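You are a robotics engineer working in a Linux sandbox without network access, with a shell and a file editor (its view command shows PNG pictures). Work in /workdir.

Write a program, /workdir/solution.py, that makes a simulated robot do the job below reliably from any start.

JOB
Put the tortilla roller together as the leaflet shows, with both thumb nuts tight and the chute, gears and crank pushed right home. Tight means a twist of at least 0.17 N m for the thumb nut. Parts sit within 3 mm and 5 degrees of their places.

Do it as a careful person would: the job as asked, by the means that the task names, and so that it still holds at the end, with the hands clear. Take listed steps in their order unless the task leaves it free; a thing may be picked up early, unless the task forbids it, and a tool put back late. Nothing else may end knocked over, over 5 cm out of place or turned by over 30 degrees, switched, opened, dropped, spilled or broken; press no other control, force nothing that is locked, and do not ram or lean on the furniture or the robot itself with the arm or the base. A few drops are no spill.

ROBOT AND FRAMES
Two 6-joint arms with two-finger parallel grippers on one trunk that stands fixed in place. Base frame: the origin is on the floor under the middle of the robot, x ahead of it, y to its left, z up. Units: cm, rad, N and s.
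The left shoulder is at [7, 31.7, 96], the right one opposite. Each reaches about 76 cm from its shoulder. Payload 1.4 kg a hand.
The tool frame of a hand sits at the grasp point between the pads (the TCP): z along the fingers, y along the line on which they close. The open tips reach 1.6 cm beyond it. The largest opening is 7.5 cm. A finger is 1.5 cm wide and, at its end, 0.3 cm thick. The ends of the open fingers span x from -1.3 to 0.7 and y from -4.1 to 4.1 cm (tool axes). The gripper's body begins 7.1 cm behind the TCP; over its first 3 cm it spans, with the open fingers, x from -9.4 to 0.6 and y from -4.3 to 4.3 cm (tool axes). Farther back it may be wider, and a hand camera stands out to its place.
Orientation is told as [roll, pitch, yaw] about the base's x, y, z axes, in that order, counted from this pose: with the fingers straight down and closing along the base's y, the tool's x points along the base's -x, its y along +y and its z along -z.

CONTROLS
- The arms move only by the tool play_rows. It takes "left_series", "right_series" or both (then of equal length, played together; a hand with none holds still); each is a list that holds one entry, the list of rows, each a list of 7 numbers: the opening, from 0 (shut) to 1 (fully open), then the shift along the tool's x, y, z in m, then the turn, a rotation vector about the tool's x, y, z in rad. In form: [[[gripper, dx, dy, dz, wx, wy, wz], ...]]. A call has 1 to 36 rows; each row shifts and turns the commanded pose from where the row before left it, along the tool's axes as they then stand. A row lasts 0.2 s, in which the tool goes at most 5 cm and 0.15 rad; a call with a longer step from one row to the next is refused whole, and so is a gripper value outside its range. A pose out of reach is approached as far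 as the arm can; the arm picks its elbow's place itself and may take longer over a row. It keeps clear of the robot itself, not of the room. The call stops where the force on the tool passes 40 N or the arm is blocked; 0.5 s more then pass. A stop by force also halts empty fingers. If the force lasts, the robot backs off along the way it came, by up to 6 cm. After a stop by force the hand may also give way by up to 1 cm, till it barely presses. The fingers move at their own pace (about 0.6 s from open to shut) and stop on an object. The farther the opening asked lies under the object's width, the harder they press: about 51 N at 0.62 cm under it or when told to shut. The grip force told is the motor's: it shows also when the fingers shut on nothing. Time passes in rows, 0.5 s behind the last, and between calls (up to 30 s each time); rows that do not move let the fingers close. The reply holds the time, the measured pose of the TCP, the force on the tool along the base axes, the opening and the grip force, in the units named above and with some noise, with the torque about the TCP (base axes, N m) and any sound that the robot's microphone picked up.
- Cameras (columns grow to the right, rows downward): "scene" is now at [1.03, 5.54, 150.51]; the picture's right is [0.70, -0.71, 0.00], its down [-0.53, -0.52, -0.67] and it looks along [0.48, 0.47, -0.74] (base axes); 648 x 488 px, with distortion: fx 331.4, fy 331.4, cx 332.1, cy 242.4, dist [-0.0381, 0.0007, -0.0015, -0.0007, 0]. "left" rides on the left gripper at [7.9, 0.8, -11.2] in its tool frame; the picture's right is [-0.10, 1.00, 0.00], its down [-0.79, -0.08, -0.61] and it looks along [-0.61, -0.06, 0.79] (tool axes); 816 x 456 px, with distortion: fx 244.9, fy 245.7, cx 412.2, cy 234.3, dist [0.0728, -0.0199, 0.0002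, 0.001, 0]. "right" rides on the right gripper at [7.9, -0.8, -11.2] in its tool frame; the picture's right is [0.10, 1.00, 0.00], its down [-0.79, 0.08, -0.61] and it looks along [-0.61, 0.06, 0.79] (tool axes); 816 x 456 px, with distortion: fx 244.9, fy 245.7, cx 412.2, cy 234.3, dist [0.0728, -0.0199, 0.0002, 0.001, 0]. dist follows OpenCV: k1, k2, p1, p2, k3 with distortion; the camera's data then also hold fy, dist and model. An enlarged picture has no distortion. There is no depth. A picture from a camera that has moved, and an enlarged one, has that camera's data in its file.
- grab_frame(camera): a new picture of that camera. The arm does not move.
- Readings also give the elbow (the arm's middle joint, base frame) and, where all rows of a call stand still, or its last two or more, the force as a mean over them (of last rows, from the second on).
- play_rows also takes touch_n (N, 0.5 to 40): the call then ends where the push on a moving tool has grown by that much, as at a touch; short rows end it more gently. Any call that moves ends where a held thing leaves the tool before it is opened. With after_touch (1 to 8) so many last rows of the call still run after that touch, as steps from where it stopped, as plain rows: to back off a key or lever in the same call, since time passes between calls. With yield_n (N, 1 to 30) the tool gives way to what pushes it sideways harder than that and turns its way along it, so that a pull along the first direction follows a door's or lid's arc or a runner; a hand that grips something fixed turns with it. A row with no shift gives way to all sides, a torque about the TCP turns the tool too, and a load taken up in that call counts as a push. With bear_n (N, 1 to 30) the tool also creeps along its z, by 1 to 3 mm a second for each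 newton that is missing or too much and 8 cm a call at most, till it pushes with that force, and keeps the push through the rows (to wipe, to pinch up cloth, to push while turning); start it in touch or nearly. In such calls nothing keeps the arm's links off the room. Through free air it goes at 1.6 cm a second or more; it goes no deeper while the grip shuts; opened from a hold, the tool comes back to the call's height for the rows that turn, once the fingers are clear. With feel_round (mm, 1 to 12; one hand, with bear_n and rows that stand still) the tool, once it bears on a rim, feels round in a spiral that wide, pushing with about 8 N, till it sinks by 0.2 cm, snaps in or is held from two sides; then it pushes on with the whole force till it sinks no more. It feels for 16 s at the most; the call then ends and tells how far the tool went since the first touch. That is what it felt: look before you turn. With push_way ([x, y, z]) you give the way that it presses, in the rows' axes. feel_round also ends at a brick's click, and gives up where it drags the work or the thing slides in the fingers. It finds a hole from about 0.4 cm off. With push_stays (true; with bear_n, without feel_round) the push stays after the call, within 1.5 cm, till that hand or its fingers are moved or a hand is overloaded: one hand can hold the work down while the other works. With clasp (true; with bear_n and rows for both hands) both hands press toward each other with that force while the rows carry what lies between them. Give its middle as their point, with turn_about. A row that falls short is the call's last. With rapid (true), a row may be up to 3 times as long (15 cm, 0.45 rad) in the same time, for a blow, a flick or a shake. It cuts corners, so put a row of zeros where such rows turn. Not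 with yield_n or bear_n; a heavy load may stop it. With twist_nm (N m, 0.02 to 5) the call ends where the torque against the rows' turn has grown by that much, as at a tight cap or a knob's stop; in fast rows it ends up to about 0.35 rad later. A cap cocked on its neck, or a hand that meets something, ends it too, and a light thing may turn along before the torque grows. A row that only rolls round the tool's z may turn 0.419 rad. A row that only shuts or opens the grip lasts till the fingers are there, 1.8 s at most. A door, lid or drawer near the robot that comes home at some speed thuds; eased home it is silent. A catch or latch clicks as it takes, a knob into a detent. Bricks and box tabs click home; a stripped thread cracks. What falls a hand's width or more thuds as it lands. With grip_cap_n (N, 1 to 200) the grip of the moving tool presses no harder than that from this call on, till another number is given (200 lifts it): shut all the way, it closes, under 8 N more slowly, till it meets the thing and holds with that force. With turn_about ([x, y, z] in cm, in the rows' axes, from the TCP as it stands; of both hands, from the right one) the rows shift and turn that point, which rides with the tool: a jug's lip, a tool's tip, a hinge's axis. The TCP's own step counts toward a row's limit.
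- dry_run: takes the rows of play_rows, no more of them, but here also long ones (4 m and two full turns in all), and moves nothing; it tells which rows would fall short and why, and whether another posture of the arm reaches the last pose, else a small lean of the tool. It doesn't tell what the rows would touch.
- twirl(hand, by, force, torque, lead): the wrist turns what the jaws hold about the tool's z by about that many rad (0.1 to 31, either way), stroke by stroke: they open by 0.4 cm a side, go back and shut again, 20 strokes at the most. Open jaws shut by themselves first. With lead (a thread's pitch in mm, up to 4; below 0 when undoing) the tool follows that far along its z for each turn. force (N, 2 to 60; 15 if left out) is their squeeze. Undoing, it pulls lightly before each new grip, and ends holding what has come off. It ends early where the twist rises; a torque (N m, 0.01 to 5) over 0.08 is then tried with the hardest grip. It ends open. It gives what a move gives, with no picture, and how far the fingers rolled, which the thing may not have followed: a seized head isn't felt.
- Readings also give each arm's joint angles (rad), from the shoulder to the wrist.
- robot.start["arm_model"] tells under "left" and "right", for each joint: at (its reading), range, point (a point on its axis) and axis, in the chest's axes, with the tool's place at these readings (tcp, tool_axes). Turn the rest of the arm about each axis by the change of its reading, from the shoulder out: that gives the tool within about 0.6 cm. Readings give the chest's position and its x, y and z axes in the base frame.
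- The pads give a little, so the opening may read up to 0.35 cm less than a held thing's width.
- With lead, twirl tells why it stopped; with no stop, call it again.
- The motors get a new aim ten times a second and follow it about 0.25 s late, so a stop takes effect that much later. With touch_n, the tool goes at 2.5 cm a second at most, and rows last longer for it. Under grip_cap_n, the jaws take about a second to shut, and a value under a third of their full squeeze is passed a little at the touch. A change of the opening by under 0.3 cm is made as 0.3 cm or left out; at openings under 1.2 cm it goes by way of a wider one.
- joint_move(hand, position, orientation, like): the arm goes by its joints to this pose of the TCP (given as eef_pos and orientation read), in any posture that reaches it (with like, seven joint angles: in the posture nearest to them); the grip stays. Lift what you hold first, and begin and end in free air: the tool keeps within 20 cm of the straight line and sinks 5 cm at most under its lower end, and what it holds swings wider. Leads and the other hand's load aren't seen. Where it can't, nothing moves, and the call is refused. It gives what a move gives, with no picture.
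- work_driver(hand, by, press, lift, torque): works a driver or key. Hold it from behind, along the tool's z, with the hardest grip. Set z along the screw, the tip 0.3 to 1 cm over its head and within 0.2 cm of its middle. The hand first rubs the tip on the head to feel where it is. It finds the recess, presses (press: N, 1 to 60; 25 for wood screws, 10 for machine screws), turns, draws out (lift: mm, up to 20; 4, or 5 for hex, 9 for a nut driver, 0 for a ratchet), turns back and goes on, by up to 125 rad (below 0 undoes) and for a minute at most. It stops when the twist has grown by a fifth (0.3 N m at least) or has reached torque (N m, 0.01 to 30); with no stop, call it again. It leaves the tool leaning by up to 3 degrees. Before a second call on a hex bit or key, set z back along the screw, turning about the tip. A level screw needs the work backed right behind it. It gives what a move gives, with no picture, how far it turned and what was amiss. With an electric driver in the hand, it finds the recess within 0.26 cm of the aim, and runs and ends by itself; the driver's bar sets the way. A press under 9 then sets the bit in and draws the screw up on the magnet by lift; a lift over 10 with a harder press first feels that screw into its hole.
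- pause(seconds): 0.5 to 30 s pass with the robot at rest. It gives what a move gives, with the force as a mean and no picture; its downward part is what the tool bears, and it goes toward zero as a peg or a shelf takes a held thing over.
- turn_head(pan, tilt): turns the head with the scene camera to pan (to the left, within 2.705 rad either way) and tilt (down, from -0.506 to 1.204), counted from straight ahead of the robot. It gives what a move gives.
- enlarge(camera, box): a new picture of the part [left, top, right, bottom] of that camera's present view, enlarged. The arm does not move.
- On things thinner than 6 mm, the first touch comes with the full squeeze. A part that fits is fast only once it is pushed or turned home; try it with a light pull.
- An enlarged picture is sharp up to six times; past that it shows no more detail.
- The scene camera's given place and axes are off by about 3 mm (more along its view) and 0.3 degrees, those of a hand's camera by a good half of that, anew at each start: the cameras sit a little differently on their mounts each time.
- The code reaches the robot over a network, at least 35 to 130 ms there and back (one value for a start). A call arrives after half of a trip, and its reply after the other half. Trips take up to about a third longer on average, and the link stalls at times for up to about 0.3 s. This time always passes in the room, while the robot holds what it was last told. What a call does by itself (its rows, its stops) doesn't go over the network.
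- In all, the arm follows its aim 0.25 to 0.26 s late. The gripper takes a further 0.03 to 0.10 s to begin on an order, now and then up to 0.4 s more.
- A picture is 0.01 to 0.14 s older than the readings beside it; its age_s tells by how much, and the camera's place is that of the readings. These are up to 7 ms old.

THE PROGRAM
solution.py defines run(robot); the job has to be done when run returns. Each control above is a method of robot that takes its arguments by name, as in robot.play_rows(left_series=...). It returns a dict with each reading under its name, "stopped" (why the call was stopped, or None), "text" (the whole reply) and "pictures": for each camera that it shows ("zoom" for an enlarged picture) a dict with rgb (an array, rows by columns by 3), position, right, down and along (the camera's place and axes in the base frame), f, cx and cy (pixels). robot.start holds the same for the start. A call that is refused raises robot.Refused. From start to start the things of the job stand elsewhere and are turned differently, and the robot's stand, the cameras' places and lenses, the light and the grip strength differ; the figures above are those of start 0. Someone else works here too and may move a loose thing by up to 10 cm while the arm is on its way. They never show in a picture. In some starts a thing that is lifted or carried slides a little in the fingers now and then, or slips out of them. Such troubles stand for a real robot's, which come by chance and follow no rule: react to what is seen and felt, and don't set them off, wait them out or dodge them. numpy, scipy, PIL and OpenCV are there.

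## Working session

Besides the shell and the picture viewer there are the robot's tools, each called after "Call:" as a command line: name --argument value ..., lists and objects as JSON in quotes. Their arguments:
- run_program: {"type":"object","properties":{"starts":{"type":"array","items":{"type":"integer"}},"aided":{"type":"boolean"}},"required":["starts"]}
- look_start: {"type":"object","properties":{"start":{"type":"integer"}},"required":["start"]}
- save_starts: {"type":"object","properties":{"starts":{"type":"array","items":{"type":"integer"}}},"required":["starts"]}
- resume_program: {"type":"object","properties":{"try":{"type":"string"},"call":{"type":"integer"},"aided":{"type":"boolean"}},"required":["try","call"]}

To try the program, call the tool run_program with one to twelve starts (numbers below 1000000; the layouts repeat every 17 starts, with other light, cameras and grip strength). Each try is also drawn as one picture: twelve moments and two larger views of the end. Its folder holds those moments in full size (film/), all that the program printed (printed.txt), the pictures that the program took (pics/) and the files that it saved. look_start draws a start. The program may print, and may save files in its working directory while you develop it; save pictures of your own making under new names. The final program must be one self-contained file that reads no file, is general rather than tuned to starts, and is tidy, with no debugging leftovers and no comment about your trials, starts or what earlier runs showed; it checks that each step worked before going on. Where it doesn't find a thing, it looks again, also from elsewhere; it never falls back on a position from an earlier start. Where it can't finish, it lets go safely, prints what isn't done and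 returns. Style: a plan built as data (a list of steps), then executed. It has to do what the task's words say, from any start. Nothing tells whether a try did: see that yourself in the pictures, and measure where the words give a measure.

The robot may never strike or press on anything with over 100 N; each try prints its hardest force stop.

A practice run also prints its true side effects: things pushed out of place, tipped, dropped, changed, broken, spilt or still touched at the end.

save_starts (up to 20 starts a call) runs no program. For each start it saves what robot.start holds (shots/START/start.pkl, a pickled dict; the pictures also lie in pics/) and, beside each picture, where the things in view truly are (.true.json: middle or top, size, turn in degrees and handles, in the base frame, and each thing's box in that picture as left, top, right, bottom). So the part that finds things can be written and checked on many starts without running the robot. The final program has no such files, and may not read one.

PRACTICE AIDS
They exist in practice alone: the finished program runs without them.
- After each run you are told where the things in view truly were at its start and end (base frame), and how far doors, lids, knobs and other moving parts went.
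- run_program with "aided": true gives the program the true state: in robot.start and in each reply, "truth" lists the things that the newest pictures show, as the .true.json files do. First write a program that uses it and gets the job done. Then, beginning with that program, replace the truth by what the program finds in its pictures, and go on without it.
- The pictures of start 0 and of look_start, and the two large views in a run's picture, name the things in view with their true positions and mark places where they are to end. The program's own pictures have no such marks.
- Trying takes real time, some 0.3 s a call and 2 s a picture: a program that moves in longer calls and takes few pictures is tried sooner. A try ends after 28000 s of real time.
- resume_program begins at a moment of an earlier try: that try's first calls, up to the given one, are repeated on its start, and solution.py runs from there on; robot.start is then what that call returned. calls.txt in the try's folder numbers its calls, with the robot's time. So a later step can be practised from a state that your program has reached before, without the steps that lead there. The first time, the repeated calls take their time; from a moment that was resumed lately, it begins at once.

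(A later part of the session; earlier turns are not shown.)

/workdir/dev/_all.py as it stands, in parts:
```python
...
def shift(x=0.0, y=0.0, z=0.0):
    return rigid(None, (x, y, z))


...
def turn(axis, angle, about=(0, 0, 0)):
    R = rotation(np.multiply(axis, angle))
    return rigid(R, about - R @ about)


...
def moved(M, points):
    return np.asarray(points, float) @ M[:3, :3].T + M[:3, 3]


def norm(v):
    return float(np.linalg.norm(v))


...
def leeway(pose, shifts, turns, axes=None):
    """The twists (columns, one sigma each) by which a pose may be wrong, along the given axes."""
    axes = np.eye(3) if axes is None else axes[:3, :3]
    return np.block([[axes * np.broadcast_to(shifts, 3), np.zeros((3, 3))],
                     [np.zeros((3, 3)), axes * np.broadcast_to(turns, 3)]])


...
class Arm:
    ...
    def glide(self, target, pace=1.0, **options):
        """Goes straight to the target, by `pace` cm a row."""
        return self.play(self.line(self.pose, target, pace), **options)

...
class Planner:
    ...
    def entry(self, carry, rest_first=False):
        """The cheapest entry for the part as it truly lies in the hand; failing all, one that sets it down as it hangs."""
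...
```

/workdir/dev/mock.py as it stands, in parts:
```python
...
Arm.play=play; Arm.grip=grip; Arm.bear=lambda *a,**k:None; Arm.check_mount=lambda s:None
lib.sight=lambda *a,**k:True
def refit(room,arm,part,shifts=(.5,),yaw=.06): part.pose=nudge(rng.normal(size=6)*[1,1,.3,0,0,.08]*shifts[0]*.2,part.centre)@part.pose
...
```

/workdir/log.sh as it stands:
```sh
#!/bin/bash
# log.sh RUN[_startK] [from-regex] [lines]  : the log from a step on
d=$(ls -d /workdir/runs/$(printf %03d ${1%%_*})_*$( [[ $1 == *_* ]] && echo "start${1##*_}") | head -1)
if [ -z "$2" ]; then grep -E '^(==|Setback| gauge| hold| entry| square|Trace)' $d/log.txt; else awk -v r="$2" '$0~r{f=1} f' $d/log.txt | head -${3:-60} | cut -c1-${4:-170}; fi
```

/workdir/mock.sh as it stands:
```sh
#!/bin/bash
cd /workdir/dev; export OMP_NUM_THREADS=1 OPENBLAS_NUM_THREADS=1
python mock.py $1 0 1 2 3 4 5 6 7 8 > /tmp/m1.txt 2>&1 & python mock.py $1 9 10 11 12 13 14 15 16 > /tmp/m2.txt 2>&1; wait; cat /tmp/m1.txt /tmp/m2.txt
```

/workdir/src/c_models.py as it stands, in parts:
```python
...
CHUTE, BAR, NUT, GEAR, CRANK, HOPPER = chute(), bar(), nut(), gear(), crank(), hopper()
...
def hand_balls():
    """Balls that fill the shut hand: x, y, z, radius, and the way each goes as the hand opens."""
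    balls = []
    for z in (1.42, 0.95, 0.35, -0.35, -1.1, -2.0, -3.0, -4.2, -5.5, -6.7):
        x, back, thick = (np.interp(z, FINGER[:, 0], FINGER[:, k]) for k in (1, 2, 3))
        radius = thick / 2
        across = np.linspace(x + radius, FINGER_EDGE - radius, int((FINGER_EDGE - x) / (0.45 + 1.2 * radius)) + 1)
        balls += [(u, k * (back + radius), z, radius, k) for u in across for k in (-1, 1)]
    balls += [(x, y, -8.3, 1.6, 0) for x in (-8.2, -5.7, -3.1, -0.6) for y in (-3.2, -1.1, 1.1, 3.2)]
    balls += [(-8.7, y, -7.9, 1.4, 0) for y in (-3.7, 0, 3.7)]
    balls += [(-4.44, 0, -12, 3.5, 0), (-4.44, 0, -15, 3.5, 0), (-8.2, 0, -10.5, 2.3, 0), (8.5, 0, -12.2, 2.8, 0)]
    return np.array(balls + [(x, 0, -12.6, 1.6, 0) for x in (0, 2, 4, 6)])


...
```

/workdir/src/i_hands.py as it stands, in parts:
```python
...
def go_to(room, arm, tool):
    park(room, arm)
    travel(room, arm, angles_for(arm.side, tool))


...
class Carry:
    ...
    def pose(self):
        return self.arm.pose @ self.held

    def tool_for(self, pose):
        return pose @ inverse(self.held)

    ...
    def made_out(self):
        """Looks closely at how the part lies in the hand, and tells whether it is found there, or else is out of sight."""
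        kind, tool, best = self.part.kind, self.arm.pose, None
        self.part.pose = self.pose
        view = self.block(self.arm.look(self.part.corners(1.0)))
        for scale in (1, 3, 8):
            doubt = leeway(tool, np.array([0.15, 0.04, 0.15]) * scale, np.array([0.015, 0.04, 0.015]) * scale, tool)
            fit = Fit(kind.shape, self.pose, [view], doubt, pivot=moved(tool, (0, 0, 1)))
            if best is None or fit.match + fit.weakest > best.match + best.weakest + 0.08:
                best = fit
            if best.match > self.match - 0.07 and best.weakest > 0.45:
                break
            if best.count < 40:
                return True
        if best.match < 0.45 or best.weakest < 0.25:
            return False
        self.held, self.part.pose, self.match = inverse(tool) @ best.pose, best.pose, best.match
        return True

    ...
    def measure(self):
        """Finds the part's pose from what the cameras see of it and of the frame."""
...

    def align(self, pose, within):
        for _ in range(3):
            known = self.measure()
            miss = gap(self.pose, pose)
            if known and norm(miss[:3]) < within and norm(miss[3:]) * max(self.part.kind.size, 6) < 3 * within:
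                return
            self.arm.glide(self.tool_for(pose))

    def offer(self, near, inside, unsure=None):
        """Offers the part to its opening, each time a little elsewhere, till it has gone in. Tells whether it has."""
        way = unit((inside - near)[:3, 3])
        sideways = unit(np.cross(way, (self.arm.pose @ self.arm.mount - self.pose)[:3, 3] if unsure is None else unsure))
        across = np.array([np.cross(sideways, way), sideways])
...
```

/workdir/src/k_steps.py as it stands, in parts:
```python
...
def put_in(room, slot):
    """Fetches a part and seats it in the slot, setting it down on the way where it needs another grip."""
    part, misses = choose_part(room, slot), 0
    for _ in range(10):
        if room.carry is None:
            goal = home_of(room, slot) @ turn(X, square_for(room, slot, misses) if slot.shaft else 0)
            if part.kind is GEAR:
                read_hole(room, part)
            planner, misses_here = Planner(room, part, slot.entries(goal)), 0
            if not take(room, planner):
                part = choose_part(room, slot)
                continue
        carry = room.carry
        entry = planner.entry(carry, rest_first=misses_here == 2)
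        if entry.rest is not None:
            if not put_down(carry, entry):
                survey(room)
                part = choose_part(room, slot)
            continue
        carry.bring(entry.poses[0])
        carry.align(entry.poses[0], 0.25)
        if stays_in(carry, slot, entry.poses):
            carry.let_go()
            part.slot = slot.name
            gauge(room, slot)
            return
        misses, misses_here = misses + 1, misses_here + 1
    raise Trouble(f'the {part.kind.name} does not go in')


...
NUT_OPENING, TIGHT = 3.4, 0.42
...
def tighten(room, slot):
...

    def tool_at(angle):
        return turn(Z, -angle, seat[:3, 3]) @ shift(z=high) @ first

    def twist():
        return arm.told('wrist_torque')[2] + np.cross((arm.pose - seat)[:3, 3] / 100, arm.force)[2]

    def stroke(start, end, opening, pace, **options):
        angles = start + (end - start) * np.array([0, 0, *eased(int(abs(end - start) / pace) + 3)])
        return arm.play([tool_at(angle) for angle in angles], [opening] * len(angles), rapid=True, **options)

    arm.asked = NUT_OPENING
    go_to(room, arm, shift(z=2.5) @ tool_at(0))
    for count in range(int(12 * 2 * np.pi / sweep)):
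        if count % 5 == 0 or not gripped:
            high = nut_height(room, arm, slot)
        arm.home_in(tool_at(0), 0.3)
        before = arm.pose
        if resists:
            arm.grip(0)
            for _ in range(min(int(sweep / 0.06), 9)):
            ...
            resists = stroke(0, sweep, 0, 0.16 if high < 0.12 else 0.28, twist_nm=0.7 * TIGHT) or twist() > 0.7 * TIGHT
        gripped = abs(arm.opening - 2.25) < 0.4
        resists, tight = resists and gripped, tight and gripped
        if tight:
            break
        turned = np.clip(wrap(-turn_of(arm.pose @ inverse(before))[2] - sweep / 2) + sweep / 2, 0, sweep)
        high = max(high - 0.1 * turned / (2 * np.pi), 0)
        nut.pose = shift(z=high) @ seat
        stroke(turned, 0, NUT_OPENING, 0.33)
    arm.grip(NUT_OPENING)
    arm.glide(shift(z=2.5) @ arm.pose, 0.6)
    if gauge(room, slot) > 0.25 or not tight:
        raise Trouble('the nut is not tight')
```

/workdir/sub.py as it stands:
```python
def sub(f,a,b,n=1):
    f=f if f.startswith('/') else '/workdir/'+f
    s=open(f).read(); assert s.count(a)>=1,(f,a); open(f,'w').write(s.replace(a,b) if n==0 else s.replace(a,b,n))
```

View /workdir/pics/v.png

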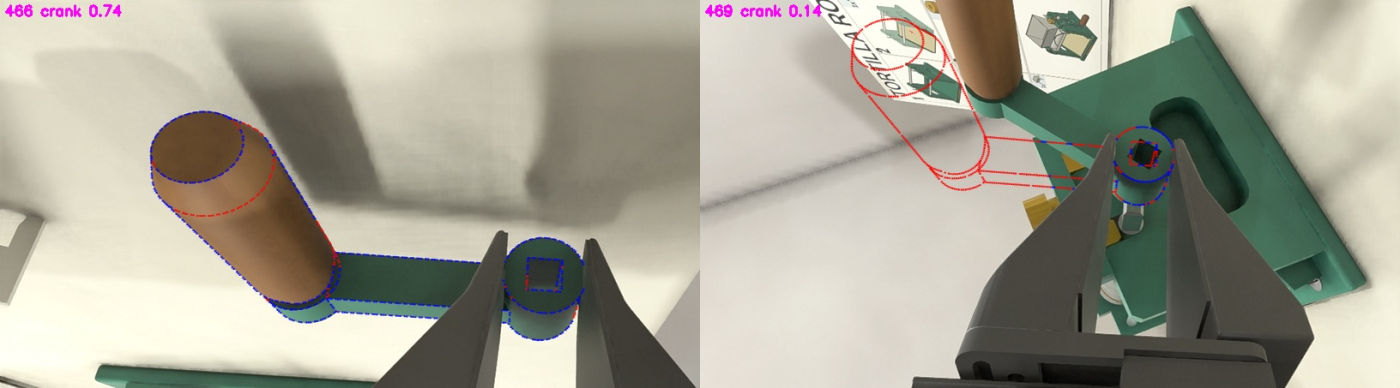

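```bash
cd /workdir && python - <<'E'
from sub import sub
sub('src/c_models.py','''    """Balls that fill the shut hand: x, y, z, radius, and the way each goes as the hand opens."""''','''    """Balls that fill the shut hand, with room for the fingers' mounts: x, y, z, radius, and the way each goes as the hand opens."""''')
sub('src/c_models.py','''        radius = thick / 2
''','''        x, radius = x - np.interp(z, (-6.7, -4.2, -2), (1.8, 1.3, 0)), thick / 2
''')
sub('src/k_steps.py','''    def tool_at(angle):
        return turn(Z, -angle, seat[:3, 3]) @ shift(z=high) @ first
''','''    def tool_at(angle, above=0.0):
        return turn(Z, -angle, seat[:3, 3]) @ shift(z=high + above) @ first
''')
sub('src/k_steps.py','''    def stroke(start, end, opening, pace, **options):''','''    def stroke(start, end, opening, pace, above=0.0, **options):''')
sub('src/k_steps.py','''[tool_at(angle) for angle in angles]''','''[tool_at(angle, above) for angle in angles]''')
sub('src/k_steps.py','''    go_to(room, arm, shift(z=2.5) @ tool_at(0))''','''    go_to(room, arm, tool_at(0, 2.5))''')
sub('src/k_steps.py','''        stroke(turned, 0, NUT_OPENING, 0.33)
''','''        if not gripped:
            arm.glide(shift(z=2) @ arm.pose, 0.6)
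        stroke(turned, 0, NUT_OPENING, 0.33, 0 if gripped else 2)
''')
sub('src/i_hands.py','''        for scale in (1, 3, 8):
            doubt = leeway(tool, np.array([0.15, 0.04, 0.15]) * scale, np.array([0.015, 0.04, 0.015]) * scale, tool)
            fit = Fit(kind.shape, self.pose, [view], doubt, pivot=moved(tool, (0, 0, 1)))
''','''        pinched, swings = moved(tool, (0, 0, 1)), [(3, k * 0.15) for k in range(-7, 8) if k and kind is CRANK]
        for scale, swing in ((1, 0), (3, 0), (8, 0), *swings):
            doubt = leeway(tool, np.array([0.15, 0.04, 0.15]) * scale, np.array([0.015, 0.04, 0.015]) * scale, tool)
            fit = Fit(kind.shape, turn(self.pose[:3, 0], swing, pinched) @ self.pose, [view], doubt, pivot=pinched)
''')
sub('src/i_hands.py','''    def align(self, pose, within):
        for _ in range(3):
            known = self.measure()
            miss = gap(self.pose, pose)
            if known and norm(miss[:3]) < within and norm(miss[3:]) * max(self.part.kind.size, 6) < 3 * within:
                return
            self.arm.glide(self.tool_for(pose))
''','''    def align(self, pose, within):
        """Brings the part exactly to a pose that it is near, unless it has turned far in the hand. Tells whether it did."""
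        for _ in range(3):
            known = self.measure()
            miss = gap(self.pose, pose)
            if norm(miss[3:]) > 0.2:
                return False
            if known and norm(miss[:3]) < within and norm(miss[3:]) * max(self.part.kind.size, 6) < 3 * within:
                break
            self.arm.glide(self.tool_for(pose))
        return True
''')
sub('src/k_steps.py','''        carry.align(entry.poses[0], 0.25)
''','''        if not carry.align(entry.poses[0], 0.25):
            continue
''')
E
grep -h NOTE runs/05[34]_*/log.txt | sed 's/[0-9.-]\+/N/g' | cut -c1-150 | sort | uniq -c | sort -rn | head -30; time ./mock.sh 0 2>&1 | cut -c1-220
```

```text
      1    NOTE N ['left hand out of reach, approached as far as the arm can: row N (row N: joint N at its end (N is at the shoulder); short by N cm and N rad
      1    NOTE N ["left hand out of reach, approached as far as the arm can: row N (row N: the arm can't take that pose from this posture; short by N cm and 
Traceback (most recent call last):
  File "/workdir/dev/mock.py", line 66, in <module>
    for k in map(int,sys.argv[2:]): simulate(k,seed)
                                    ~~~~~~~~^^^^^^^^
  File "/workdir/dev/mock.py", line 62, in simulate
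    lib.work(room,Ref)
    ~~~~~~~~^^^^^^^^^^
  File "/workdir/dev/_all.py", line 2598, in work
    attempt(room, step, failed)
    ~~~~~~~^^^^^^^^^^^^^^^^^^^^
  File "/workdir/dev/_all.py", line 2587, in attempt
    step.action(room)
    ~~~~~~~~~~~^^^^^^
  File "/workdir/dev/_all.py", line 1501, in calibrate_arms
    if arm not in room.hands and calibrate(room, arm):
                                 ~~~~~~~~~^^^^^^^^^^^
  File "/workdir/dev/_all.py", line 1492, in calibrate
    balance_colours(room, arm)
    ~~~~~~~~~~~~~~~^^^^^^^^^^^
  File "/workdir/dev/_all.py", line 1476, in balance_colours
    camera.gains = camera.look(spots).gains_for(spots, TABLE_COLOUR)
                   ~~~~~~~~~~~^^^^^^^
  File "/workdir/dev/_all.py", line 871, in look
    picture = self.link.call('enlarge', camera=self.name, box=zoom_box(self.lens, points, least))['pictures']['zoom']
              ~~~~~~~~~~~~~~^^^^^^^^^^^^^^^^^^^^^^^^^^^^^^^^^^^^^^^^^^^^^^^^^^^^^^^^^^^^^^^^^^^^^
  File "/workdir/dev/run.py", line 20, in call_logged
    t=time.time(); t0=self.readings['time']; r=_call(self,control,**a); CALLS[0]+=1; SPENT[control]+=time.time()-t; SPENT['n_'+control]+=1; TIMES.append((control,time.time()-t,self.readings['time']-t0,list(r.get('picture
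                                               ~~~~~^^^^^^^^^^^^^^^^^^
  File "/workdir/dev/_all.py", line 781, in call
    reply = getattr(self.robot, control)(**arguments)
            ~~~~~~~^^^^^^^^^^^^^^^^^^^^^
AttributeError: type object 'R' has no attribute 'enlarge'
Traceback (most recent call last):
  File "/workdir/dev/mock.py", line 66, in <module>
    for k in map(int,sys.argv[2:]): simulate(k,seed)
                                    ~~~~~~~~^^^^^^^^
  File "/workdir/dev/mock.py", line 62, in simulate
    lib.work(room,Ref)
    ~~~~~~~~^^^^^^^^^^
  File "/workdir/dev/_all.py", line 2598, in work
    attempt(room, step, failed)
    ~~~~~~~^^^^^^^^^^^^^^^^^^^^
  File "/workdir/dev/_all.py", line 2587, in attempt
    step.action(room)
    ~~~~~~~~~~~^^^^^^
  File "/workdir/dev/_all.py", line 1501, in calibrate_arms
    if arm not in room.hands and calibrate(room, arm):
                                 ~~~~~~~~~^^^^^^^^^^^
  File "/workdir/dev/_all.py", line 1492, in calibrate
    balance_colours(room, arm)
    ~~~~~~~~~~~~~~~^^^^^^^^^^^
  File "/workdir/dev/_all.py", line 1476, in balance_colours
    camera.gains = camera.look(spots).gains_for(spots, TABLE_COLOUR)
                   ~~~~~~~~~~~^^^^^^^
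  File "/workdir/dev/_all.py", line 871, in look
    picture = self.link.call('enlarge', camera=self.name, box=zoom_box(self.lens, points, least))['pictures']['zoom']
              ~~~~~~~~~~~~~~^^^^^^^^^^^^^^^^^^^^^^^^^^^^^^^^^^^^^^^^^^^^^^^^^^^^^^^^^^^^^^^^^^^^^
  File "/workdir/dev/run.py", line 20, in call_logged
    t=time.time(); t0=self.readings['time']; r=_call(self,control,**a); CALLS[0]+=1; SPENT[control]+=time.time()-t; SPENT['n_'+control]+=1; TIMES.append((control,time.time()-t,self.readings['time']-t0,list(r.get('picture
                                               ~~~~~^^^^^^^^^^^^^^^^^^
  File "/workdir/dev/_all.py", line 781, in call
    reply = getattr(self.robot, control)(**arguments)
            ~~~~~~~^^^^^^^^^^^^^^^^^^^^^
AttributeError: type object 'R' has no attribute 'enlarge'
real	0m0.971s
user	0m1.693s
sys	0m0.178s
```

```bash
cd /workdir && sed -i 's/^lib.sight=lambda \*a,\*\*k:True/lib.sight=lambda *a,**k:True; lib.balance_colours=lambda *a:None/' dev/mock.py && time ./mock.sh 0 2>&1 | cut -c1-220
```

```text
 0 ch:l11 > ch:l2 pl:l2 fo:l5 (1.2) ba:l2 ba:l2 nu:l1 Tl240 nu:l1 Tl240 ge:l2 ge:l7 (1.0) cr:l5 ho:l1 | 715s cpu 20 OK
 1 ba:l24 > ch:r2 pl:l6 fo:l5 (1.5) ba:l3 ba:l146 > ba:r3 nu:l1 Tl155 nu:l1 Tr125 ge:l2 ge:l3 cr:r5 ho:r1 | 759s cpu 44 OK
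 2 nu:l23 > ch:r12 > ch:l2 [route slow 8s] pl:l5 fo:l4 (1.5) ba:l2 ba:r3 nu:l1 Tl155 nu:r1 Tr125 ge:l3 ge:l3 turn cr:r5 ho:r1 | 766s cpu 40 OK
 3 nu:r23 > ch:r2 pl:l2 fo:l4 (1.2) ba:l2 ba:r2 nu:l1 Tl135 nu:r1 Tr145 ge:r3 ge:l3 cr:r5 ho:r1 | 729s cpu 37 OK
 4 ch:r2 pl:l3 fo:l4 (1.2) ba:l2 ba:l2 nu:l1 Tl155 nu:l1 Tr125 ge:l3 ge:l15 > ge:l3 turn cr:r5 ho:r1 | 754s cpu 36 OK
 5 ba:l23 > ch:r2 pl:l21 > pl:l2 fo:l4 (1.5) ba:l2 ba:l3 nu:l2 Tl155 nu:l2 Tr125 ge:l3 ge:l2 turn cr:l5 ho:r1 | 781s cpu 31 OK
 6 ch:r11 > ch:r2 [route slow 23s] pl:l20 > pl:l1 fo:l5 (1.2) ba:l2 ba:r2 nu:l1 Tl145 nu:r1 Tr135 ge:l2 ge:l2 turn cr:r5 ho:r1 | 765s cpu 56 OK
 7 nu:l24 > ch:r2 pl:l22 > pl:l2 fo:l4 (1.5) ba:l2 ba:r2 nu:l1 Tl145 nu:l2 Tr135 ge:l2 ge:l3 cr:r5 ho:r1 | 739s cpu 42 OK
 8 ba:l23 > nu:r24 > ch:r12 > ch:l2 [route slow 6s] pl:l21 > pl:l2 fo:l4 (1.2) ba:l2 ba:l3 nu:l1 Tl155 nu:r1 Tr125 ge:l3 ge:l2 cr:r4 ho:r1 | 793s cpu 56 OK
 9 ba:l23 > nu:l23 > ch:r11 > ch:l2 [route slow 7s] pl:l2 fo:l4 (1.2) ba:l2 ba:r2 nu:l1 Tl155 nu:r1 Tr125 ge:l3 ge:l2 turn cr:r5 ho:r2 | 786s cpu 43 OK
10 ch:r2 [route slow 7s] pl:l10 fo:l4 (1.5) ba:l2 ba:l2 nu:l1 Tl155 nu:r1 Tr125 ge:l3 ge:l2 cr:r5 ho:r1 | 720s cpu 21 OK
11 ch:r13 > ch:l2 [route slow 4s] pl:l3 fo:l4 (1.2) ba:l2 ba:l3 nu:l1 Tl155 nu:r1 Tr125 ge:l3 ge:l3 turn cr:r5 ho:r1 | 751s cpu 22 OK
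12 nu:l24 > nu:l24 > ch:r13 > ch:l2 pl:l3 fo:l4 (1.2) ba:l2 ba:l13~ ba:l13 > ba:l2 nu:l1 Tl145 nu:l1 Tl115 ge:l2 ge:l3 cr:r5 ho:r1 | 813s cpu 71 OK
13 ba:l23 > ch:r2 [route slow 7s] pl:l20~ pl:l3 fo:l4 (1.2) ba:l2 ba:r12~ ba:r2 nu:l1 Tl145 nu:r1 Tr155 ge:l3 ge:l2 turn cr:r5 ho:r1 | 800s cpu 70 OK
14 ch:r2 pl:l21 > pl:l2 fo:l4 (1.5) ba:l2 ba:r83~ ba:r20~ ba:r4 nu:l1 Tl155 nu:r1 Tr125 ge:l4 ge:l2 turn cr:r5 ho:r1 | 809s cpu 77 OK
15 ba:l23 > ch:r11 > ch:l2 [route slow 6s] pl:l7 fo:l4 (1.2) ba:l2 ba:l12~ ba:l3 nu:l1 Tl155 nu:r1 Tr125 ge:l2 ge:l3 turn cr:r5 ho:r1 | 803s cpu 58 OK
16 ch:r2 pl:l2 fo:l5 (1.5) ba:l2 ba:r12 > ba:l3 nu:l1 Tl155 nu:l1 Tr125 ge:l2 ge:l3 turn cr:r5 ho:r1 | 748s cpu 23 OK
real	6m28.491s
user	12m22.215s
sys	0m4.611s
```

```bash
cd /workdir && cp -r src /tmp/src_55 && rm -rf runs/0[0-3]*_* runs/04[0-4]_* ; du -sh runs; ls dev/cache | head -3
```

```text
7.6G	runs
0.pkl
1.pkl
10.pkl
```

Call:
run_program --starts '[42,43,44,45,47,48,49,50,53,68]'

```text
start 42: the program ran to its end; ended at 1058 s after 629 calls; force stops 0; side effects: none; picture: runs/055_start42/film.png
truly, at the start (base frame, cm): tortilla chute middle [59.6, -10.2, 76.9], turned 124.0 degrees; plain roller middle [71.1, 27.2, 76.0], turned 83.0 degrees; forming roller middle [51.5, 32.5, 76.8], turned -79.0 degrees; bearing bar middle [33.3, 6.2, 75.0], turned 153.0 degrees; bearing bar middle [43.1, -0.7, 75.0], turned 45.0 degrees; roller gear middle [43.6, 34.7, 76.8], turned -79.0 degrees; roller gear middle [45.8, 22.3, 76.8], turned 105.0 degrees; roller crank middle [42.3, -9.4, 75.1], turned -84.0 degrees; dough hopper middle [58.2, -30.5, 77.9], turned -136.0 degrees; thumb nut middle [34.9, 13.5, 74.8], turned 149.0 degrees; thumb nut middle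 [40.9, 6.8, 74.8], turned -167.0 degrees; drying board middle [51.3, 32.6, 74.7], turned -79.0 degrees
truly, at the end (base frame, cm): tortilla chute middle [53.5, 7.8, 78.1], turned -90.0 degrees; plain roller middle [56.6, 8.4, 83.5], turned -90.0 degrees; forming roller middle [52.4, 7.7, 83.5], turned -90.0 degrees; bearing bar middle [54.5, 15.8, 85.2], turned -90.0 degrees; bearing bar middle [54.5, 0.3, 85.2], turned 93.0 degrees; roller gear middle [52.4, 17.5, 83.4], turned 90.0 degrees; roller gear middle [56.6, 17.6, 83.4], turned 90.0 degrees; roller crank middle [55.5, -4.0, 84.4], turned -89.0 degrees; dough hopper middle [54.6, 8.0, 87.1], turned -90.0 degrees; thumb nut middle [54.5, 15.8, 87.0], turned 84.0 degrees; thumb nut middle [54.5, 0.2, 87.0], turned 148.0 degrees; drying board middle [51.5, 33.1, 74.7], turned -78.0 degrees
== end (call 627, t=1058, real 1474)
undone 0

start 43: the program ran to its end; ended at 1036 s after 543 calls; force stops 0; side effects: none; picture: runs/055_start43/film.png
truly, at the start (base frame, cm): tortilla chute middle [62.7, -9.8, 76.9], turned -173.0 degrees; plain roller middle [56.3, 40.9, 76.8], turned -89.0 degrees; forming roller middle [49.6, 34.6, 76.8], turned -88.0 degrees; bearing bar middle [37.8, 2.6, 75.0], turned 57.0 degrees; bearing bar middle [36.1, -23.7, 75.0], turned -48.0 degrees; roller gear middle [34.9, 45.1, 76.0], turned 76.0 degrees; roller gear middle [42.3, 31.1, 76.8], turned -88.0 degrees; roller crank middle [37.2, -14.0, 75.1], turned -74.0 degrees; dough hopper middle [61.6, -28.9, 77.9], turned 106.0 degrees; thumb nut middle [39.0, 19.8, 74.8], turned 134.0 degrees; thumb nut middle [40.7, 12.3, 74.8], turned 152.0 degrees; drying board middle [49.4, 34.8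, 74.7], turned -88.0 degrees
truly, at the end (base frame, cm): tortilla chute middle [53.5, 7.8, 78.1], turned -90.0 degrees; plain roller middle [56.6, 8.3, 83.5], turned -90.0 degrees; forming roller middle [52.4, 7.9, 83.5], turned -90.0 degrees; bearing bar middle [54.5, 15.8, 85.2], turned 90.0 degrees; bearing bar middle [54.5, 0.2, 85.2], turned -90.0 degrees; roller gear middle [52.4, 17.7, 83.4], turned -90.0 degrees; roller gear middle [56.6, 17.5, 83.4], turned -90.0 degrees; roller crank middle [55.5, -3.9, 84.4], turned -90.0 degrees; dough hopper middle [54.6, 8.0, 87.1], turned 90.0 degrees; thumb nut middle [54.5, 15.8, 87.0], turned 170.0 degrees; thumb nut middle [54.5, 0.2, 87.0], turned 144.0 degrees; drying board middle [49.5, 34.8, 74.7], turned -88.0 degrees
== end (call 541, t=1035, real 1449)
undone 0

start 44: the program ran to its end; ended at 1120 s after 740 calls; force stops 0; side effects: none; picture: runs/055_start44/film.png
truly, at the start (base frame, cm): tortilla chute middle [57.5, -11.4, 76.9], turned -79.0 degrees; plain roller middle [69.9, 33.0, 76.0], turned -102.0 degrees; forming roller middle [44.8, 36.7, 76.8], turned -80.0 degrees; bearing bar middle [32.3, -1.8, 75.0], turned 171.0 degrees; bearing bar middle [38.1, -3.6, 75.0], turned 170.0 degrees; roller gear middle [37.1, 36.8, 76.8], turned -90.0 degrees; roller gear middle [38.0, 32.2, 76.8], turned -80.0 degrees; roller crank middle [40.8, -20.4, 75.1], turned -61.0 degrees; dough hopper middle [57.9, -28.5, 77.9], turned 87.0 degrees; thumb nut middle [36.5, 14.5, 74.8], turned 12.0 degrees; thumb nut middle [37.5, 4.4, 74.8], turned 103.0 degrees; drying board middle [44.5, 36.8, 74.7], turned -80.0 degrees
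truly, at the end (base frame, cm): tortilla chute middle [53.3, 8.0, 78.1], turned -89.0 degrees; plain roller middle [56.6, 8.2, 83.5], turned -90.0 degrees; forming roller middle [52.4, 7.9, 83.5], turned -90.0 degrees; bearing bar middle [54.5, 0.3, 85.2], turned -91.0 degrees; bearing bar middle [54.5, 15.9, 85.2], turned -90.0 degrees; roller gear middle [52.4, 17.6, 83.4], turned 90.0 degrees; roller gear middle [56.7, 17.6, 83.4], turned -90.0 degrees; roller crank middle [55.5, -3.8, 84.4], turned -89.0 degrees; dough hopper middle [54.6, 8.0, 87.1], turned 90.0 degrees; thumb nut middle [54.5, 15.8, 87.0], turned -113.0 degrees; thumb nut middle [54.5, 0.2, 87.0], turned -40.0 degrees; drying board middle [44.2, 37.0, 74.7], turned -81.0 degrees
Setback at "tighten the right thumb nut": the nut is not made out on its stud.
== end (call 738, t=1119, real 1598)
undone 0

start 45: the program ran to its end; ended at 991 s after 607 calls; force stops 0; side effects: none; picture: runs/055_start45/film.png
truly, at the start (base frame, cm): tortilla chute middle [60.9, -9.0, 76.9], turned 85.0 degrees; plain roller middle [58.6, 39.5, 76.8], turned -82.0 degrees; forming roller middle [51.5, 38.1, 76.8], turned -82.0 degrees; bearing bar middle [46.8, -7.8, 75.0], turned -100.0 degrees; bearing bar middle [36.7, -2.5, 75.0], turned -33.0 degrees; roller gear middle [44.3, 36.1, 76.8], turned -55.0 degrees; roller gear middle [44.1, 30.1, 76.8], turned 170.0 degrees; roller crank middle [43.5, -23.8, 75.1], turned -62.0 degrees; dough hopper middle [63.1, -27.0, 77.9], turned 62.0 degrees; thumb nut middle [45.2, 22.0, 74.8], turned -28.0 degrees; thumb nut middle [36.6, 18.5, 74.8], turned 60.0 degrees; drying board middle [51.2, 38.3, 74.7], turned -82.0 degrees
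truly, at the end (base frame, cm): tortilla chute middle [53.4, 7.9, 78.1], turned -90.0 degrees; plain roller middle [56.6, 8.3, 83.5], turned -90.0 degrees; forming roller middle [52.4, 7.9, 83.5], turned -90.0 degrees; bearing bar middle [54.5, 15.7, 85.2], turned -91.0 degrees; bearing bar middle [54.5, 0.2, 85.2], turned -89.0 degrees; roller gear middle [52.4, 17.6, 83.4], turned 90.0 degrees; roller gear middle [56.7, 17.4, 83.4], turned 90.0 degrees; roller crank middle [55.5, -3.9, 84.4], turned -90.0 degrees; dough hopper middle [54.5, 7.8, 87.1], turned 90.0 degrees; thumb nut middle [54.5, 15.8, 87.0], turned -24.0 degrees; thumb nut middle [54.5, 0.2, 87.0], turned -20.0 degrees; drying board middle [51.0, 38.2, 74.7], turned -83.0 degrees
== end (call 605, t=991, real 1370)
undone 0

start 47: the program ran to its end; ended at 1251 s after 718 calls; force stops 1, the hardest at 40 N; side effects: none; picture: runs/055_start47/film.png
truly, at the start (base frame, cm): tortilla chute middle [69.0, -22.0, 76.9], turned -105.0 degrees; plain roller middle [70.7, 15.9, 76.0], turned -99.0 degrees; forming roller middle [53.2, 23.5, 76.8], turned -90.0 degrees; bearing bar middle [52.0, -14.7, 75.0], turned -99.0 degrees; bearing bar middle [40.8, 4.0, 75.0], turned 175.0 degrees; roller gear middle [45.7, 27.2, 76.8], turned -90.0 degrees; roller gear middle [37.2, 19.1, 76.0], turned 43.0 degrees; roller crank middle [47.6, -27.6, 75.1], turned -58.0 degrees; dough hopper middle [63.1, -39.6, 77.9], turned -178.0 degrees; thumb nut middle [35.3, -4.7, 74.8], turned 74.0 degrees; thumb nut middle [38.5, -21.3, 74.8], turned 177.0 degrees; drying board middle [52.9, 23.7, 74.7], turned -90.0 degrees
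truly, at the end (base frame, cm): tortilla chute middle [53.4, -1.8, 78.1], turned -90.0 degrees; plain roller middle [56.6, -1.8, 83.5], turned -90.0 degrees; forming roller middle [52.4, -2.2, 83.5], turned -90.0 degrees; bearing bar middle [54.5, -9.8, 85.2], turned -90.0 degrees; bearing bar middle [54.5, 5.8, 85.2], turned 90.0 degrees; roller gear middle [56.6, 7.5, 83.4], turned 90.0 degrees; roller gear middle [52.4, 7.6, 83.4], turned -90.0 degrees; roller crank middle [55.5, -14.0, 84.4], turned -91.0 degrees; dough hopper middle [54.5, -2.2, 87.1], turned -90.0 degrees; thumb nut middle [54.5, 5.8, 87.0], turned 122.0 degrees; thumb nut middle [54.5, -9.8, 87.0], turned 89.0 degrees; drying board middle [52.9, 23.7, 74.7], turned -90.0 degrees
Setback at "lay the plain roller in the rear slots": the left arm was stopped: stopped in row 4 (left hand): the held thing left the tool; the commanded pose is now the measured one.
Setback at "start a thumb nut on the left stud": the nut has slipped.
Setback at "put a gear on the forming roller": the left arm was stopped: stopped in row 14 (left hand): the held thing left the tool; the commanded pose is now the measured one.
== end (call 716, t=1251, real 1772)
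undone 0

start 48: the program ran to its end; ended at 1028 s after 559 calls; force stops 0; side effects: none; picture: runs/055_start48/film.png
truly, at the start (base frame, cm): tortilla chute middle [57.5, -11.5, 76.9], turned -89.0 degrees; plain roller middle [65.8, 24.5, 76.0], turned 48.0 degrees; forming roller middle [51.2, 35.3, 76.8], turned -90.0 degrees; bearing bar middle [66.2, 0.9, 75.1], turned -152.0 degrees; bearing bar middle [38.7, -6.0, 75.0], turned 148.0 degrees; roller gear middle [43.9, 33.1, 76.8], turned 83.0 degrees; roller gear middle [44.7, 27.1, 76.8], turned 142.0 degrees; roller crank middle [40.1, -23.7, 75.1], turned -112.0 degrees; dough hopper middle [55.5, -29.7, 77.9], turned 80.0 degrees; thumb nut middle [38.1, 18.4, 74.8], turned 39.0 degrees; thumb nut middle [34.4, 12.3, 74.8], turned 6.0 degrees; drying board middle [51.0, 35.5, 74.7], turned -90.0 degrees
truly, at the end (base frame, cm): tortilla chute middle [53.4, 7.8, 78.1], turned -90.0 degrees; plain roller middle [56.6, 8.3, 83.5], turned -90.0 degrees; forming roller middle [52.4, 7.8, 83.5], turned -90.0 degrees; bearing bar middle [54.5, 0.2, 85.2], turned 90.0 degrees; bearing bar middle [54.5, 15.8, 85.2], turned -90.0 degrees; roller gear middle [52.4, 17.5, 83.4], turned -90.0 degrees; roller gear middle [56.6, 17.5, 83.4], turned -90.0 degrees; roller crank middle [55.5, -3.9, 84.4], turned -90.0 degrees; dough hopper middle [54.5, 7.9, 87.1], turned 90.0 degrees; thumb nut middle [54.5, 15.8, 87.0], turned -60.0 degrees; thumb nut middle [54.5, 0.2, 87.0], turned -27.0 degrees; drying board middle [51.0, 35.5, 74.7], turned -90.0 degrees
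== end (call 557, t=1027, real 1451)
undone 0

start 49: the program ran to its end; ended at 371 s after 205 calls; force stops 6, the hardest at 40 N; side effects: tr former is still touched; picture: runs/055_start49/film.png
truly, at the start (base frame, cm): tortilla chute middle [54.1, -13.3, 76.9], turned 88.0 degrees; plain roller middle [67.2, 27.8, 76.0], turned 85.0 degrees; forming roller middle [49.2, 39.5, 76.8], turned -86.0 degrees; bearing bar middle [49.4, 19.3, 75.0], turned 115.0 degrees; bearing bar middle [41.6, 1.8, 75.0], turned 13.0 degrees; roller gear middle [41.6, 42.7, 76.8], turned -86.0 degrees; roller gear middle [42.0, 35.8, 76.8], turned -86.0 degrees; roller crank middle [39.5, -16.4, 75.1], turned -65.0 degrees; dough hopper middle [58.8, -29.8, 77.9], turned -87.0 degrees; thumb nut middle [38.4, 16.8, 74.8], turned 139.0 degrees; thumb nut middle [34.2, 6.6, 74.8], turned -12.0 degrees; drying board middle [49.0, 39.7, 74.7], turned -86.0 degrees
truly, at the end (base frame, cm): tortilla chute middle [53.4, 7.8, 78.1], turned -90.0 degrees; plain roller middle [56.6, 8.4, 83.5], turned -90.0 degrees; forming roller middle [52.4, 7.7, 83.8], turned -90.0 degrees; bearing bar middle [49.4, 19.3, 75.0], turned 115.0 degrees; bearing bar middle [40.0, -4.0, 75.0], turned 60.0 degrees; roller gear middle [41.6, 42.7, 76.8], turned -86.0 degrees; roller gear middle [42.0, 35.8, 76.8], turned -86.0 degrees; roller crank middle [39.5, -16.4, 75.1], turned -65.0 degrees; dough hopper middle [58.8, -29.8, 77.9], turned -87.0 degrees; thumb nut middle [38.4, 16.8, 74.8], turned 139.0 degrees; thumb nut middle [34.2, 6.6, 74.8], turned -12.0 degrees; tortilla roller leaflet middle [85.1, 6.1, 87.3], turned -94.0 degrees; drying board middle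 [49.0, 39.7, 74.7], turned -86.0 degrees
Setback at "lay the plain roller in the rear slots": the left arm was stopped: stopped in row 7 (left hand): the held thing left the tool; the commanded pose is now the measured one.
Setback at "lay the forming roller in the front slots": the left arm was stopped: stopped in row 4 (left hand): the force on the tool passed its limit at 40 N (the readings are from after the stop); t
Setback at "lay the forming roller in the front slots": the left arm was stopped: stopped in row 3 (left hand): the force on the tool passed its limit at 40 N (the readings are from after the stop); t
Setback at "lay the forming roller in the front slots": the left arm was stopped: stopped in row 3 (left hand): the force on the tool passed its limit at 40 N (the readings are from after the stop); t
Setback at "lay the forming roller in the front slots": the left arm was stopped: stopped in row 3 (left hand): the force on the tool passed its limit at 40 N (the readings are from after the stop); t
Traceback (most recent call last):
== end (call 204, t=370, real 585)
undone 14

start 50: the program ran to its end; ended at 934 s after 530 calls; force stops 0; side effects: none; picture: runs/055_start50/film.png
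truly, at the start (base frame, cm): tortilla chute middle [55.9, -11.2, 76.9], turned -88.0 degrees; plain roller middle [57.6, 37.2, 76.8], turned -101.0 degrees; forming roller middle [50.5, 38.0, 76.8], turned -101.0 degrees; bearing bar middle [36.7, 5.0, 75.0], turned -28.0 degrees; bearing bar middle [45.1, -29.9, 75.0], turned -25.0 degrees; roller gear middle [42.9, 36.4, 76.8], turned 10.0 degrees; roller gear middle [41.1, 21.0, 76.0], turned 35.0 degrees; roller crank middle [38.2, -14.1, 75.1], turned -82.0 degrees; dough hopper middle [63.2, -30.4, 77.9], turned 94.0 degrees; thumb nut middle [37.7, 12.4, 74.8], turned 52.0 degrees; thumb nut middle [43.5, -5.3, 74.8], turned -38.0 degrees; drying board middle [50.3, 38.3, 74.7], turned -101.0 degrees
truly, at the end (base frame, cm): tortilla chute middle [53.5, 7.8, 78.1], turned -90.0 degrees; plain roller middle [56.6, 8.2, 83.5], turned -90.0 degrees; forming roller middle [52.4, 7.8, 83.5], turned -90.0 degrees; bearing bar middle [54.5, 15.8, 85.2], turned 90.0 degrees; bearing bar middle [54.5, 0.2, 85.2], turned 90.0 degrees; roller gear middle [52.4, 17.6, 83.4], turned 90.0 degrees; roller gear middle [56.7, 17.5, 83.4], turned 90.0 degrees; roller crank middle [55.5, -3.9, 84.4], turned -90.0 degrees; dough hopper middle [54.6, 8.2, 87.1], turned 90.0 degrees; thumb nut middle [54.5, 15.8, 87.0], turned 96.0 degrees; thumb nut middle [54.5, 0.2, 87.0], turned -74.0 degrees; drying board middle [50.3, 38.3, 74.7], turned -101.0 degrees
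Setback at "set the chute on the base": the right arm was stopped: stopped in row 4 (right hand): the held thing left the tool; the commanded pose is now the measured one.
Setback at "put a bearing bar on the left wall": the bar is not where it was.
== end (call 528, t=933, real 1285)
undone 0

start 53: the program ran to its end; ended at 1130 s after 753 calls; force stops 0; side effects: none; picture: runs/055_start53/film.png
truly, at the start (base frame, cm): tortilla chute middle [53.6, -9.5, 76.9], turned 94.0 degrees; plain roller middle [65.6, 35.8, 76.0], turned -77.0 degrees; forming roller middle [43.8, 34.6, 76.8], turned -84.0 degrees; bearing bar middle [41.7, -3.7, 75.0], turned -5.0 degrees; bearing bar middle [44.9, -33.2, 75.0], turned -145.0 degrees; roller gear middle [35.8, 50.7, 76.1], turned 1.0 degrees; roller gear middle [35.5, 39.8, 76.8], turned -19.0 degrees; roller crank middle [38.2, -17.8, 75.1], turned -98.0 degrees; dough hopper middle [65.8, -27.7, 77.9], turned 169.0 degrees; thumb nut middle [39.8, 18.6, 74.8], turned 95.0 degrees; thumb nut middle [40.8, 5.1, 74.8], turned 139.0 degrees; drying board middle [43.5, 34.8, 74.7], turned -84.0 degrees
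truly, at the end (base frame, cm): tortilla chute middle [53.4, 7.9, 78.1], turned -90.0 degrees; plain roller middle [56.6, 8.2, 83.5], turned -90.0 degrees; forming roller middle [52.4, 7.8, 83.5], turned -90.0 degrees; bearing bar middle [54.5, 15.7, 85.2], turned 90.0 degrees; bearing bar middle [54.5, 0.2, 85.2], turned -90.0 degrees; roller gear middle [52.4, 17.5, 83.4], turned 90.0 degrees; roller gear middle [56.6, 17.4, 83.4], turned 90.0 degrees; roller crank middle [55.5, -4.0, 84.4], turned -90.0 degrees; dough hopper middle [54.6, 7.8, 87.1], turned -90.0 degrees; thumb nut middle [54.5, 15.8, 87.0], turned 116.0 degrees; thumb nut middle [54.5, 0.2, 87.0], turned 138.0 degrees; drying board middle [43.6, 34.8, 74.7], turned -84.0 degrees
Setback at "put a bearing bar on the right wall": the bar is not where it was.
== end (call 751, t=1129, real 1625)
undone 0

start 68: the program ran to its end; ended at 980 s after 568 calls; force stops 0; side effects: none; picture: runs/055_start68/film.png
truly, at the start (base frame, cm): tortilla chute middle [56.9, 28.0, 76.9], turned -2.0 degrees; plain roller middle [34.5, 63.0, 76.0], turned -49.0 degrees; forming roller middle [15.4, 55.9, 76.8], turned -50.0 degrees; bearing bar middle [42.0, 15.5, 75.0], turned 128.0 degrees; bearing bar middle [36.5, 24.8, 75.0], turned -122.0 degrees; roller gear middle [4.3, 59.4, 76.8], turned -58.0 degrees; roller gear middle [10.9, 49.5, 76.8], turned -111.0 degrees; roller crank middle [48.9, 10.8, 75.1], turned -66.0 degrees; dough hopper middle [74.9, 17.6, 77.9], turned -40.0 degrees; thumb nut middle [32.4, 48.1, 74.8], turned 31.0 degrees; thumb nut middle [25.5, 29.7, 74.8], turned -120.0 degrees; drying board middle [15.1, 55.9, 74.7], turned -50.0 degrees
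truly, at the end (base frame, cm): tortilla chute middle [42.6, 40.1, 78.1], turned -45.0 degrees; plain roller middle [44.8, 42.3, 83.5], turned -45.0 degrees; forming roller middle [42.1, 39.0, 83.5], turned -45.0 degrees; bearing bar middle [49.0, 35.2, 85.2], turned 135.0 degrees; bearing bar middle [38.0, 46.2, 85.2], turned -45.0 degrees; roller gear middle [35.3, 45.9, 83.4], turned 135.0 degrees; roller gear middle [38.3, 48.9, 83.4], turned -45.0 degrees; roller crank middle [52.6, 33.0, 84.4], turned -45.0 degrees; dough hopper middle [43.4, 40.8, 87.1], turned -46.0 degrees; thumb nut middle [38.0, 46.2, 87.0], turned 72.0 degrees; thumb nut middle [49.0, 35.1, 87.0], turned -168.0 degrees; drying board middle [15.1, 55.9, 74.7], turned -50.0 degrees
Setback at "lay the plain roller in the rear slots": the plain roller is not where it was.
== end (call 566, t=980, real 1364)
undone 0
```

```bash
cd /workdir; ./log.sh 55_49 "== lay the forming" 90 210 | grep -v 'ends'; tail -12 runs/055_start49/log.txt | cut -c1-200
```

```text
== lay the forming roller in the front slots (call 175, t=333, real 530)
 hold forming roller left cost=4.4 w=4.0 p=[-31.8  -5.5   3.8] z=[-0.02  0.09 -1.  ] y=[-0.07  0.99  0.09]
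   call176 left {} p=[49.25, 39.6, 81.69] f=[-4.1, -1.4, 0.0] tq=[0.0, 0.0, 0.05] o=6.98 g=0.0  
   fit#154 forming m=0.75 w=0.59 n=490 d=[-0.29  0.28  0.07] [-0.1 -3.1 -0.6] 0.1s
 hold forming roller left cost=5.3 w=4.0 p=[-32.1  -5.8   3.9] z=[-0.02  0.14 -0.99] y=[-0.06  0.99  0.14]
   call178 left {} p=[48.84, 40.04, 79.84] f=[4.6, 0.1, -1.0] tq=[0.01, 0.0, -0.02] o=5.19 g=0.2  
   fit#155 forming m=0.72 w=0.56 n=513 d=[0.05 0.09 0.03] [-0.7  4.3  0.1] 0.1s
   call180 left {'touch_n': 20} p=[49.0, 40.39, 77.95] f=[0.2, 0.2, 1.2] tq=[0.02, 0.04, 0.0] o=5.19 g=0.0  
   call181 left {} p=[49.12, 40.21, 77.77] f=[-2.9, -0.2, 0.7] tq=[-0.01, 0.03, -0.01] o=5.19 g=0.1  
   call182 left {} p=[49.15, 40.19, 77.75] f=[-0.7, 0.5, 1.4] tq=[-0.03, 0.02, 0.03] o=3.9 g=51.0  
  grip 3.9
   call183 left {} p=[48.82, 39.96, 79.02] f=[3.4, 0.4, -5.4] tq=[0.08, 0.0, 0.01] o=3.9 g=50.6  
   fit#156 forming m=0.65 w=0.51 n=511 d=[ 0.01 -0.21  0.02] [-0.6  1.7 -0.1] 0.1s
 entry final=True cost=1.8 p=[-0.4 -2.4 11.6] z=[-0.01  0.37 -0.93] y=[-0.    0.93  0.37]
   call185 left {} p=[51.93, 8.38, 88.45] f=[-3.7, 0.9, -2.8] tq=[0.04, 0.05, 0.0] o=3.9 g=50.9  
   fit#157 frame m=0.82 w=0.81 n=488 d=[-0.    0.05  0.14] [-0.2  0.1 -0.1] 0.2s
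   fit#158 frame m=0.83 w=0.81 n=485 d=[-0.    0.05  0.14] [-0.2  0.1 -0.1] 0.1s
   fit#159 forming m=0.66 w=0.53 n=492 d=[-0.   -0.02  0.01] [ 0.1  1.6 -0.1] 0.1s
   fit#160 forming m=0.66 w=0.55 n=482 d=[-0.   -0.02 -0.01] [ 0.1  3.  -0.1] 0.1s
   fit#161 forming m=0.83 w=0.73 n=53 d=[-0.01 -0.11 -0.  ] [ 0.  -0.   0.1] 0.0s
  at [-0.03 -2.39 13.33] [16.4  0.2 -0.1] True
   call189 left {} p=[52.06, 8.13, 88.88] f=[-3.9, 2.9, -4.2] tq=[-0.02, -0.02, 0.01] o=3.9 g=51.2  
   fit#162 frame m=0.82 w=0.80 n=476 d=[0.   0.01 0.05] [ 0.  -0.1 -0.1] 0.1s
   fit#163 frame m=0.82 w=0.80 n=476 d=[0.   0.01 0.05] [ 0.  -0.1 -0.1] 0.1s
   fit#164 forming m=0.71 w=0.55 n=523 d=[ 0.   -0.01  0.  ] [0.2 0.6 0.1] 0.1s
   fit#165 forming m=0.71 w=0.53 n=509 d=[ 0.   -0.01 -0.01] [0.1 1.1 0. ] 0.1s
   fit#166 forming m=0.83 w=0.73 n=55 d=[-0.   -0.11  0.01] [-0.   0.   0.1] 0.0s
  at [ 0.02 -2.12 13.74] [18.6  0.3 -0. ] True
   call193 left {} p=[51.95, 8.11, 87.28] f=[1.5, -1.5, -3.2] tq=[0.02, 0.01, 0.0] o=3.9 g=51.1  
   call194 left {} p=[52.12, 8.3, 87.39] f=[-2.1, 1.7, -3.4] tq=[0.0, 0.01, 0.0] o=3.9 g=51.3  
   call195 left {'touch_n': 10} p=[52.18, 8.39, 85.66] f=[-1.4, 0.7, -4.2] tq=[0.01, 0.06, 0.02] o=3.9 g=51.0  
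  led [-0.12 -2.1  10.56] [19.6  0.1 -0. ] f=[-1.4  0.7 -4.2]
   fit#167 frame m=0.83 w=0.81 n=484 d=[-0.02  0.06  0.04] [-0.1  0.1  0. ] 0.1s
   fit#168 frame m=0.83 w=0.81 n=483 d=[-0.02  0.06  0.04] [-0.1  0.1  0. ] 0.1s
   fit#169 forming m=0.72 w=0.54 n=437 d=[-0.   -0.05  0.04] [-0.4  0.3 -0.2] 0.0s
   fit#170 forming m=0.73 w=0.55 n=460 d=[ 0.01 -0.06  0.01] [-0.3  0.5 -0.1] 0.1s
   fit#171 forming m=0.84 w=0.75 n=48 d=[-0.   -0.05  0.  ] [-0.  0. -0.] 0.0s
  at [-0.   -2.07 10.54] [19.1 -0.2 -0.1] True
  let go [-0.   -2.07 10.54] [19.1 -0.2 -0.1]
   call199 left {} p=[52.21, 8.32, 85.72] f=[0.6, -1.1, -3.3] tq=[0.31, 0.63, 0.17] o=4.69 g=0.0  
   call200 left {} p=[52.07, 8.08, 85.77] f=[0.5, 2.3, -4.9] tq=[0.33, 0.66, 0.22] o=4.67 g=0.1 stopped in row 8 (left hand): the force on the tool passed its limit a 
   call201 left {} p=[52.05, 8.05, 85.9] f=[4.5, 2.0, -10.5] tq=[0.23, 0.45, 0.19] o=4.67 g=0.1 stopped in row 4 (left hand): the force on the tool passed its limit a 
Setback at "lay the forming roller in the front slots": the left arm was stopped: stopped in row 4 (left hand): the force on the tool passed its limit at 40 N (the readings are from after the stop); the command
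== lay the forming roller in the front slots AFTER SETBACK (call 201, t=366, real 581)
   call202 left {} p=[52.03, 8.02, 85.94] f=[6.1, 1.9, -7.7] tq=[0.39, 0.74, 0.38] o=4.66 g=0.3 stopped in row 3 (left hand): the force on the tool passed its limit a 
Setback at "lay the forming roller in the front slots": the left arm was stopped: stopped in row 3 (left hand): the force on the tool passed its limit at 40 N (the readings are from after the stop); the command
== lay the forming roller in the front slots AFTER SETBACK (call 202, t=367, real 582)
   call203 left {} p=[52.02, 8.05, 85.92] f=[5.9, 1.1, -7.1] tq=[0.38, 0.84, 0.29] o=4.65 g=0.0 stopped in row 3 (left hand): the force on the tool passed its limit a 
Setback at "lay the forming roller in the front slots": the left arm was stopped: stopped in row 3 (left hand): the force on the tool passed its limit at 40 N (the readings are from after the stop); the command
== lay the forming roller in the front slots AFTER SETBACK (call 203, t=369, real 583)
   call204 left {} p=[52.01, 8.06, 85.91] f=[6.1, 1.1, -7.5] tq=[0.51, 0.93, 0.35] o=4.65 g=0.1 stopped in row 3 (left hand): the force on the tool passed its limit a 
Setback at "lay the forming roller in the front slots": the left arm was stopped: stopped in row 3 (left hand): the force on the tool passed its limit at 40 N (the readings are from after the stop); the command
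== end (call 204, t=370, real 585)
   call205 left {} p=[52.02, 8.05, 85.95] f=[4.1, 1.5, -6.7] tq=[0.55, 1.0, 0.33] o=4.65 g=0.0 stopped in row 3 (left hand): the force on the tool passed its limit a 
Traceback (most recent call last):
  File "/workdir/dev/full.py", line 77, in run
    snapshot(room,'end'); free_the_hands(room)
                          ~~~~~~~~~~~~~~^^^^^^
  File "/workdir/dev/_all.py", line 2575, in free_the_hands
    park(room)
    ~~~~^^^^^^
  File "/workdir/dev/_all.py", line 1428, in park
    travel(room, arm, arm.home)
    ~~~~~~^^^^^^^^^^^^^^^^^^^^^
  File "/workdir/dev/_all.py", line 1422, in travel
    raise Trouble(f'the {arm.name} arm was stopped: {stopped}')
lib.Trouble: the left arm was stopped: stopped in row 3 (left hand): the force on the tool passed its limit at 40 N (the readings are from after the stop); the commanded pose is now the measured one
{'turn_head': 1, 'n_turn_head': 1, 'grab_frame': 1, 'n_grab_frame': 1, 'play_rows': 229, 'n_play_rows': 114, 'enlarge': 100, 'n_enlarge': 89} cpu 98
    snapshot(room,'end'); free_the_hands(room)
                          ~~~~~~~~~~~~~~^^^^^^
  File "/workdir/dev/_all.py", line 2575, in free_the_hands
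    park(room)
    ~~~~^^^^^^
  File "/workdir/dev/_all.py", line 1428, in park
    travel(room, arm, arm.home)
    ~~~~~~^^^^^^^^^^^^^^^^^^^^^
  File "/workdir/dev/_all.py", line 1422, in travel
    raise Trouble(f'the {arm.name} arm was stopped: {stopped}')
lib.Trouble: the left arm was stopped: stopped in row 3 (left hand): the force on the tool passed its limit at 40 N (the readings are from after the stop); the commanded pose is now the measured one
{'turn_head': 1, 'n_turn_head': 1, 'grab_frame': 1, 'n_grab_frame': 1, 'play_rows': 229, 'n_play_rows': 114, 'enlarge': 100, 'n_enlarge': 89} cpu 98
```

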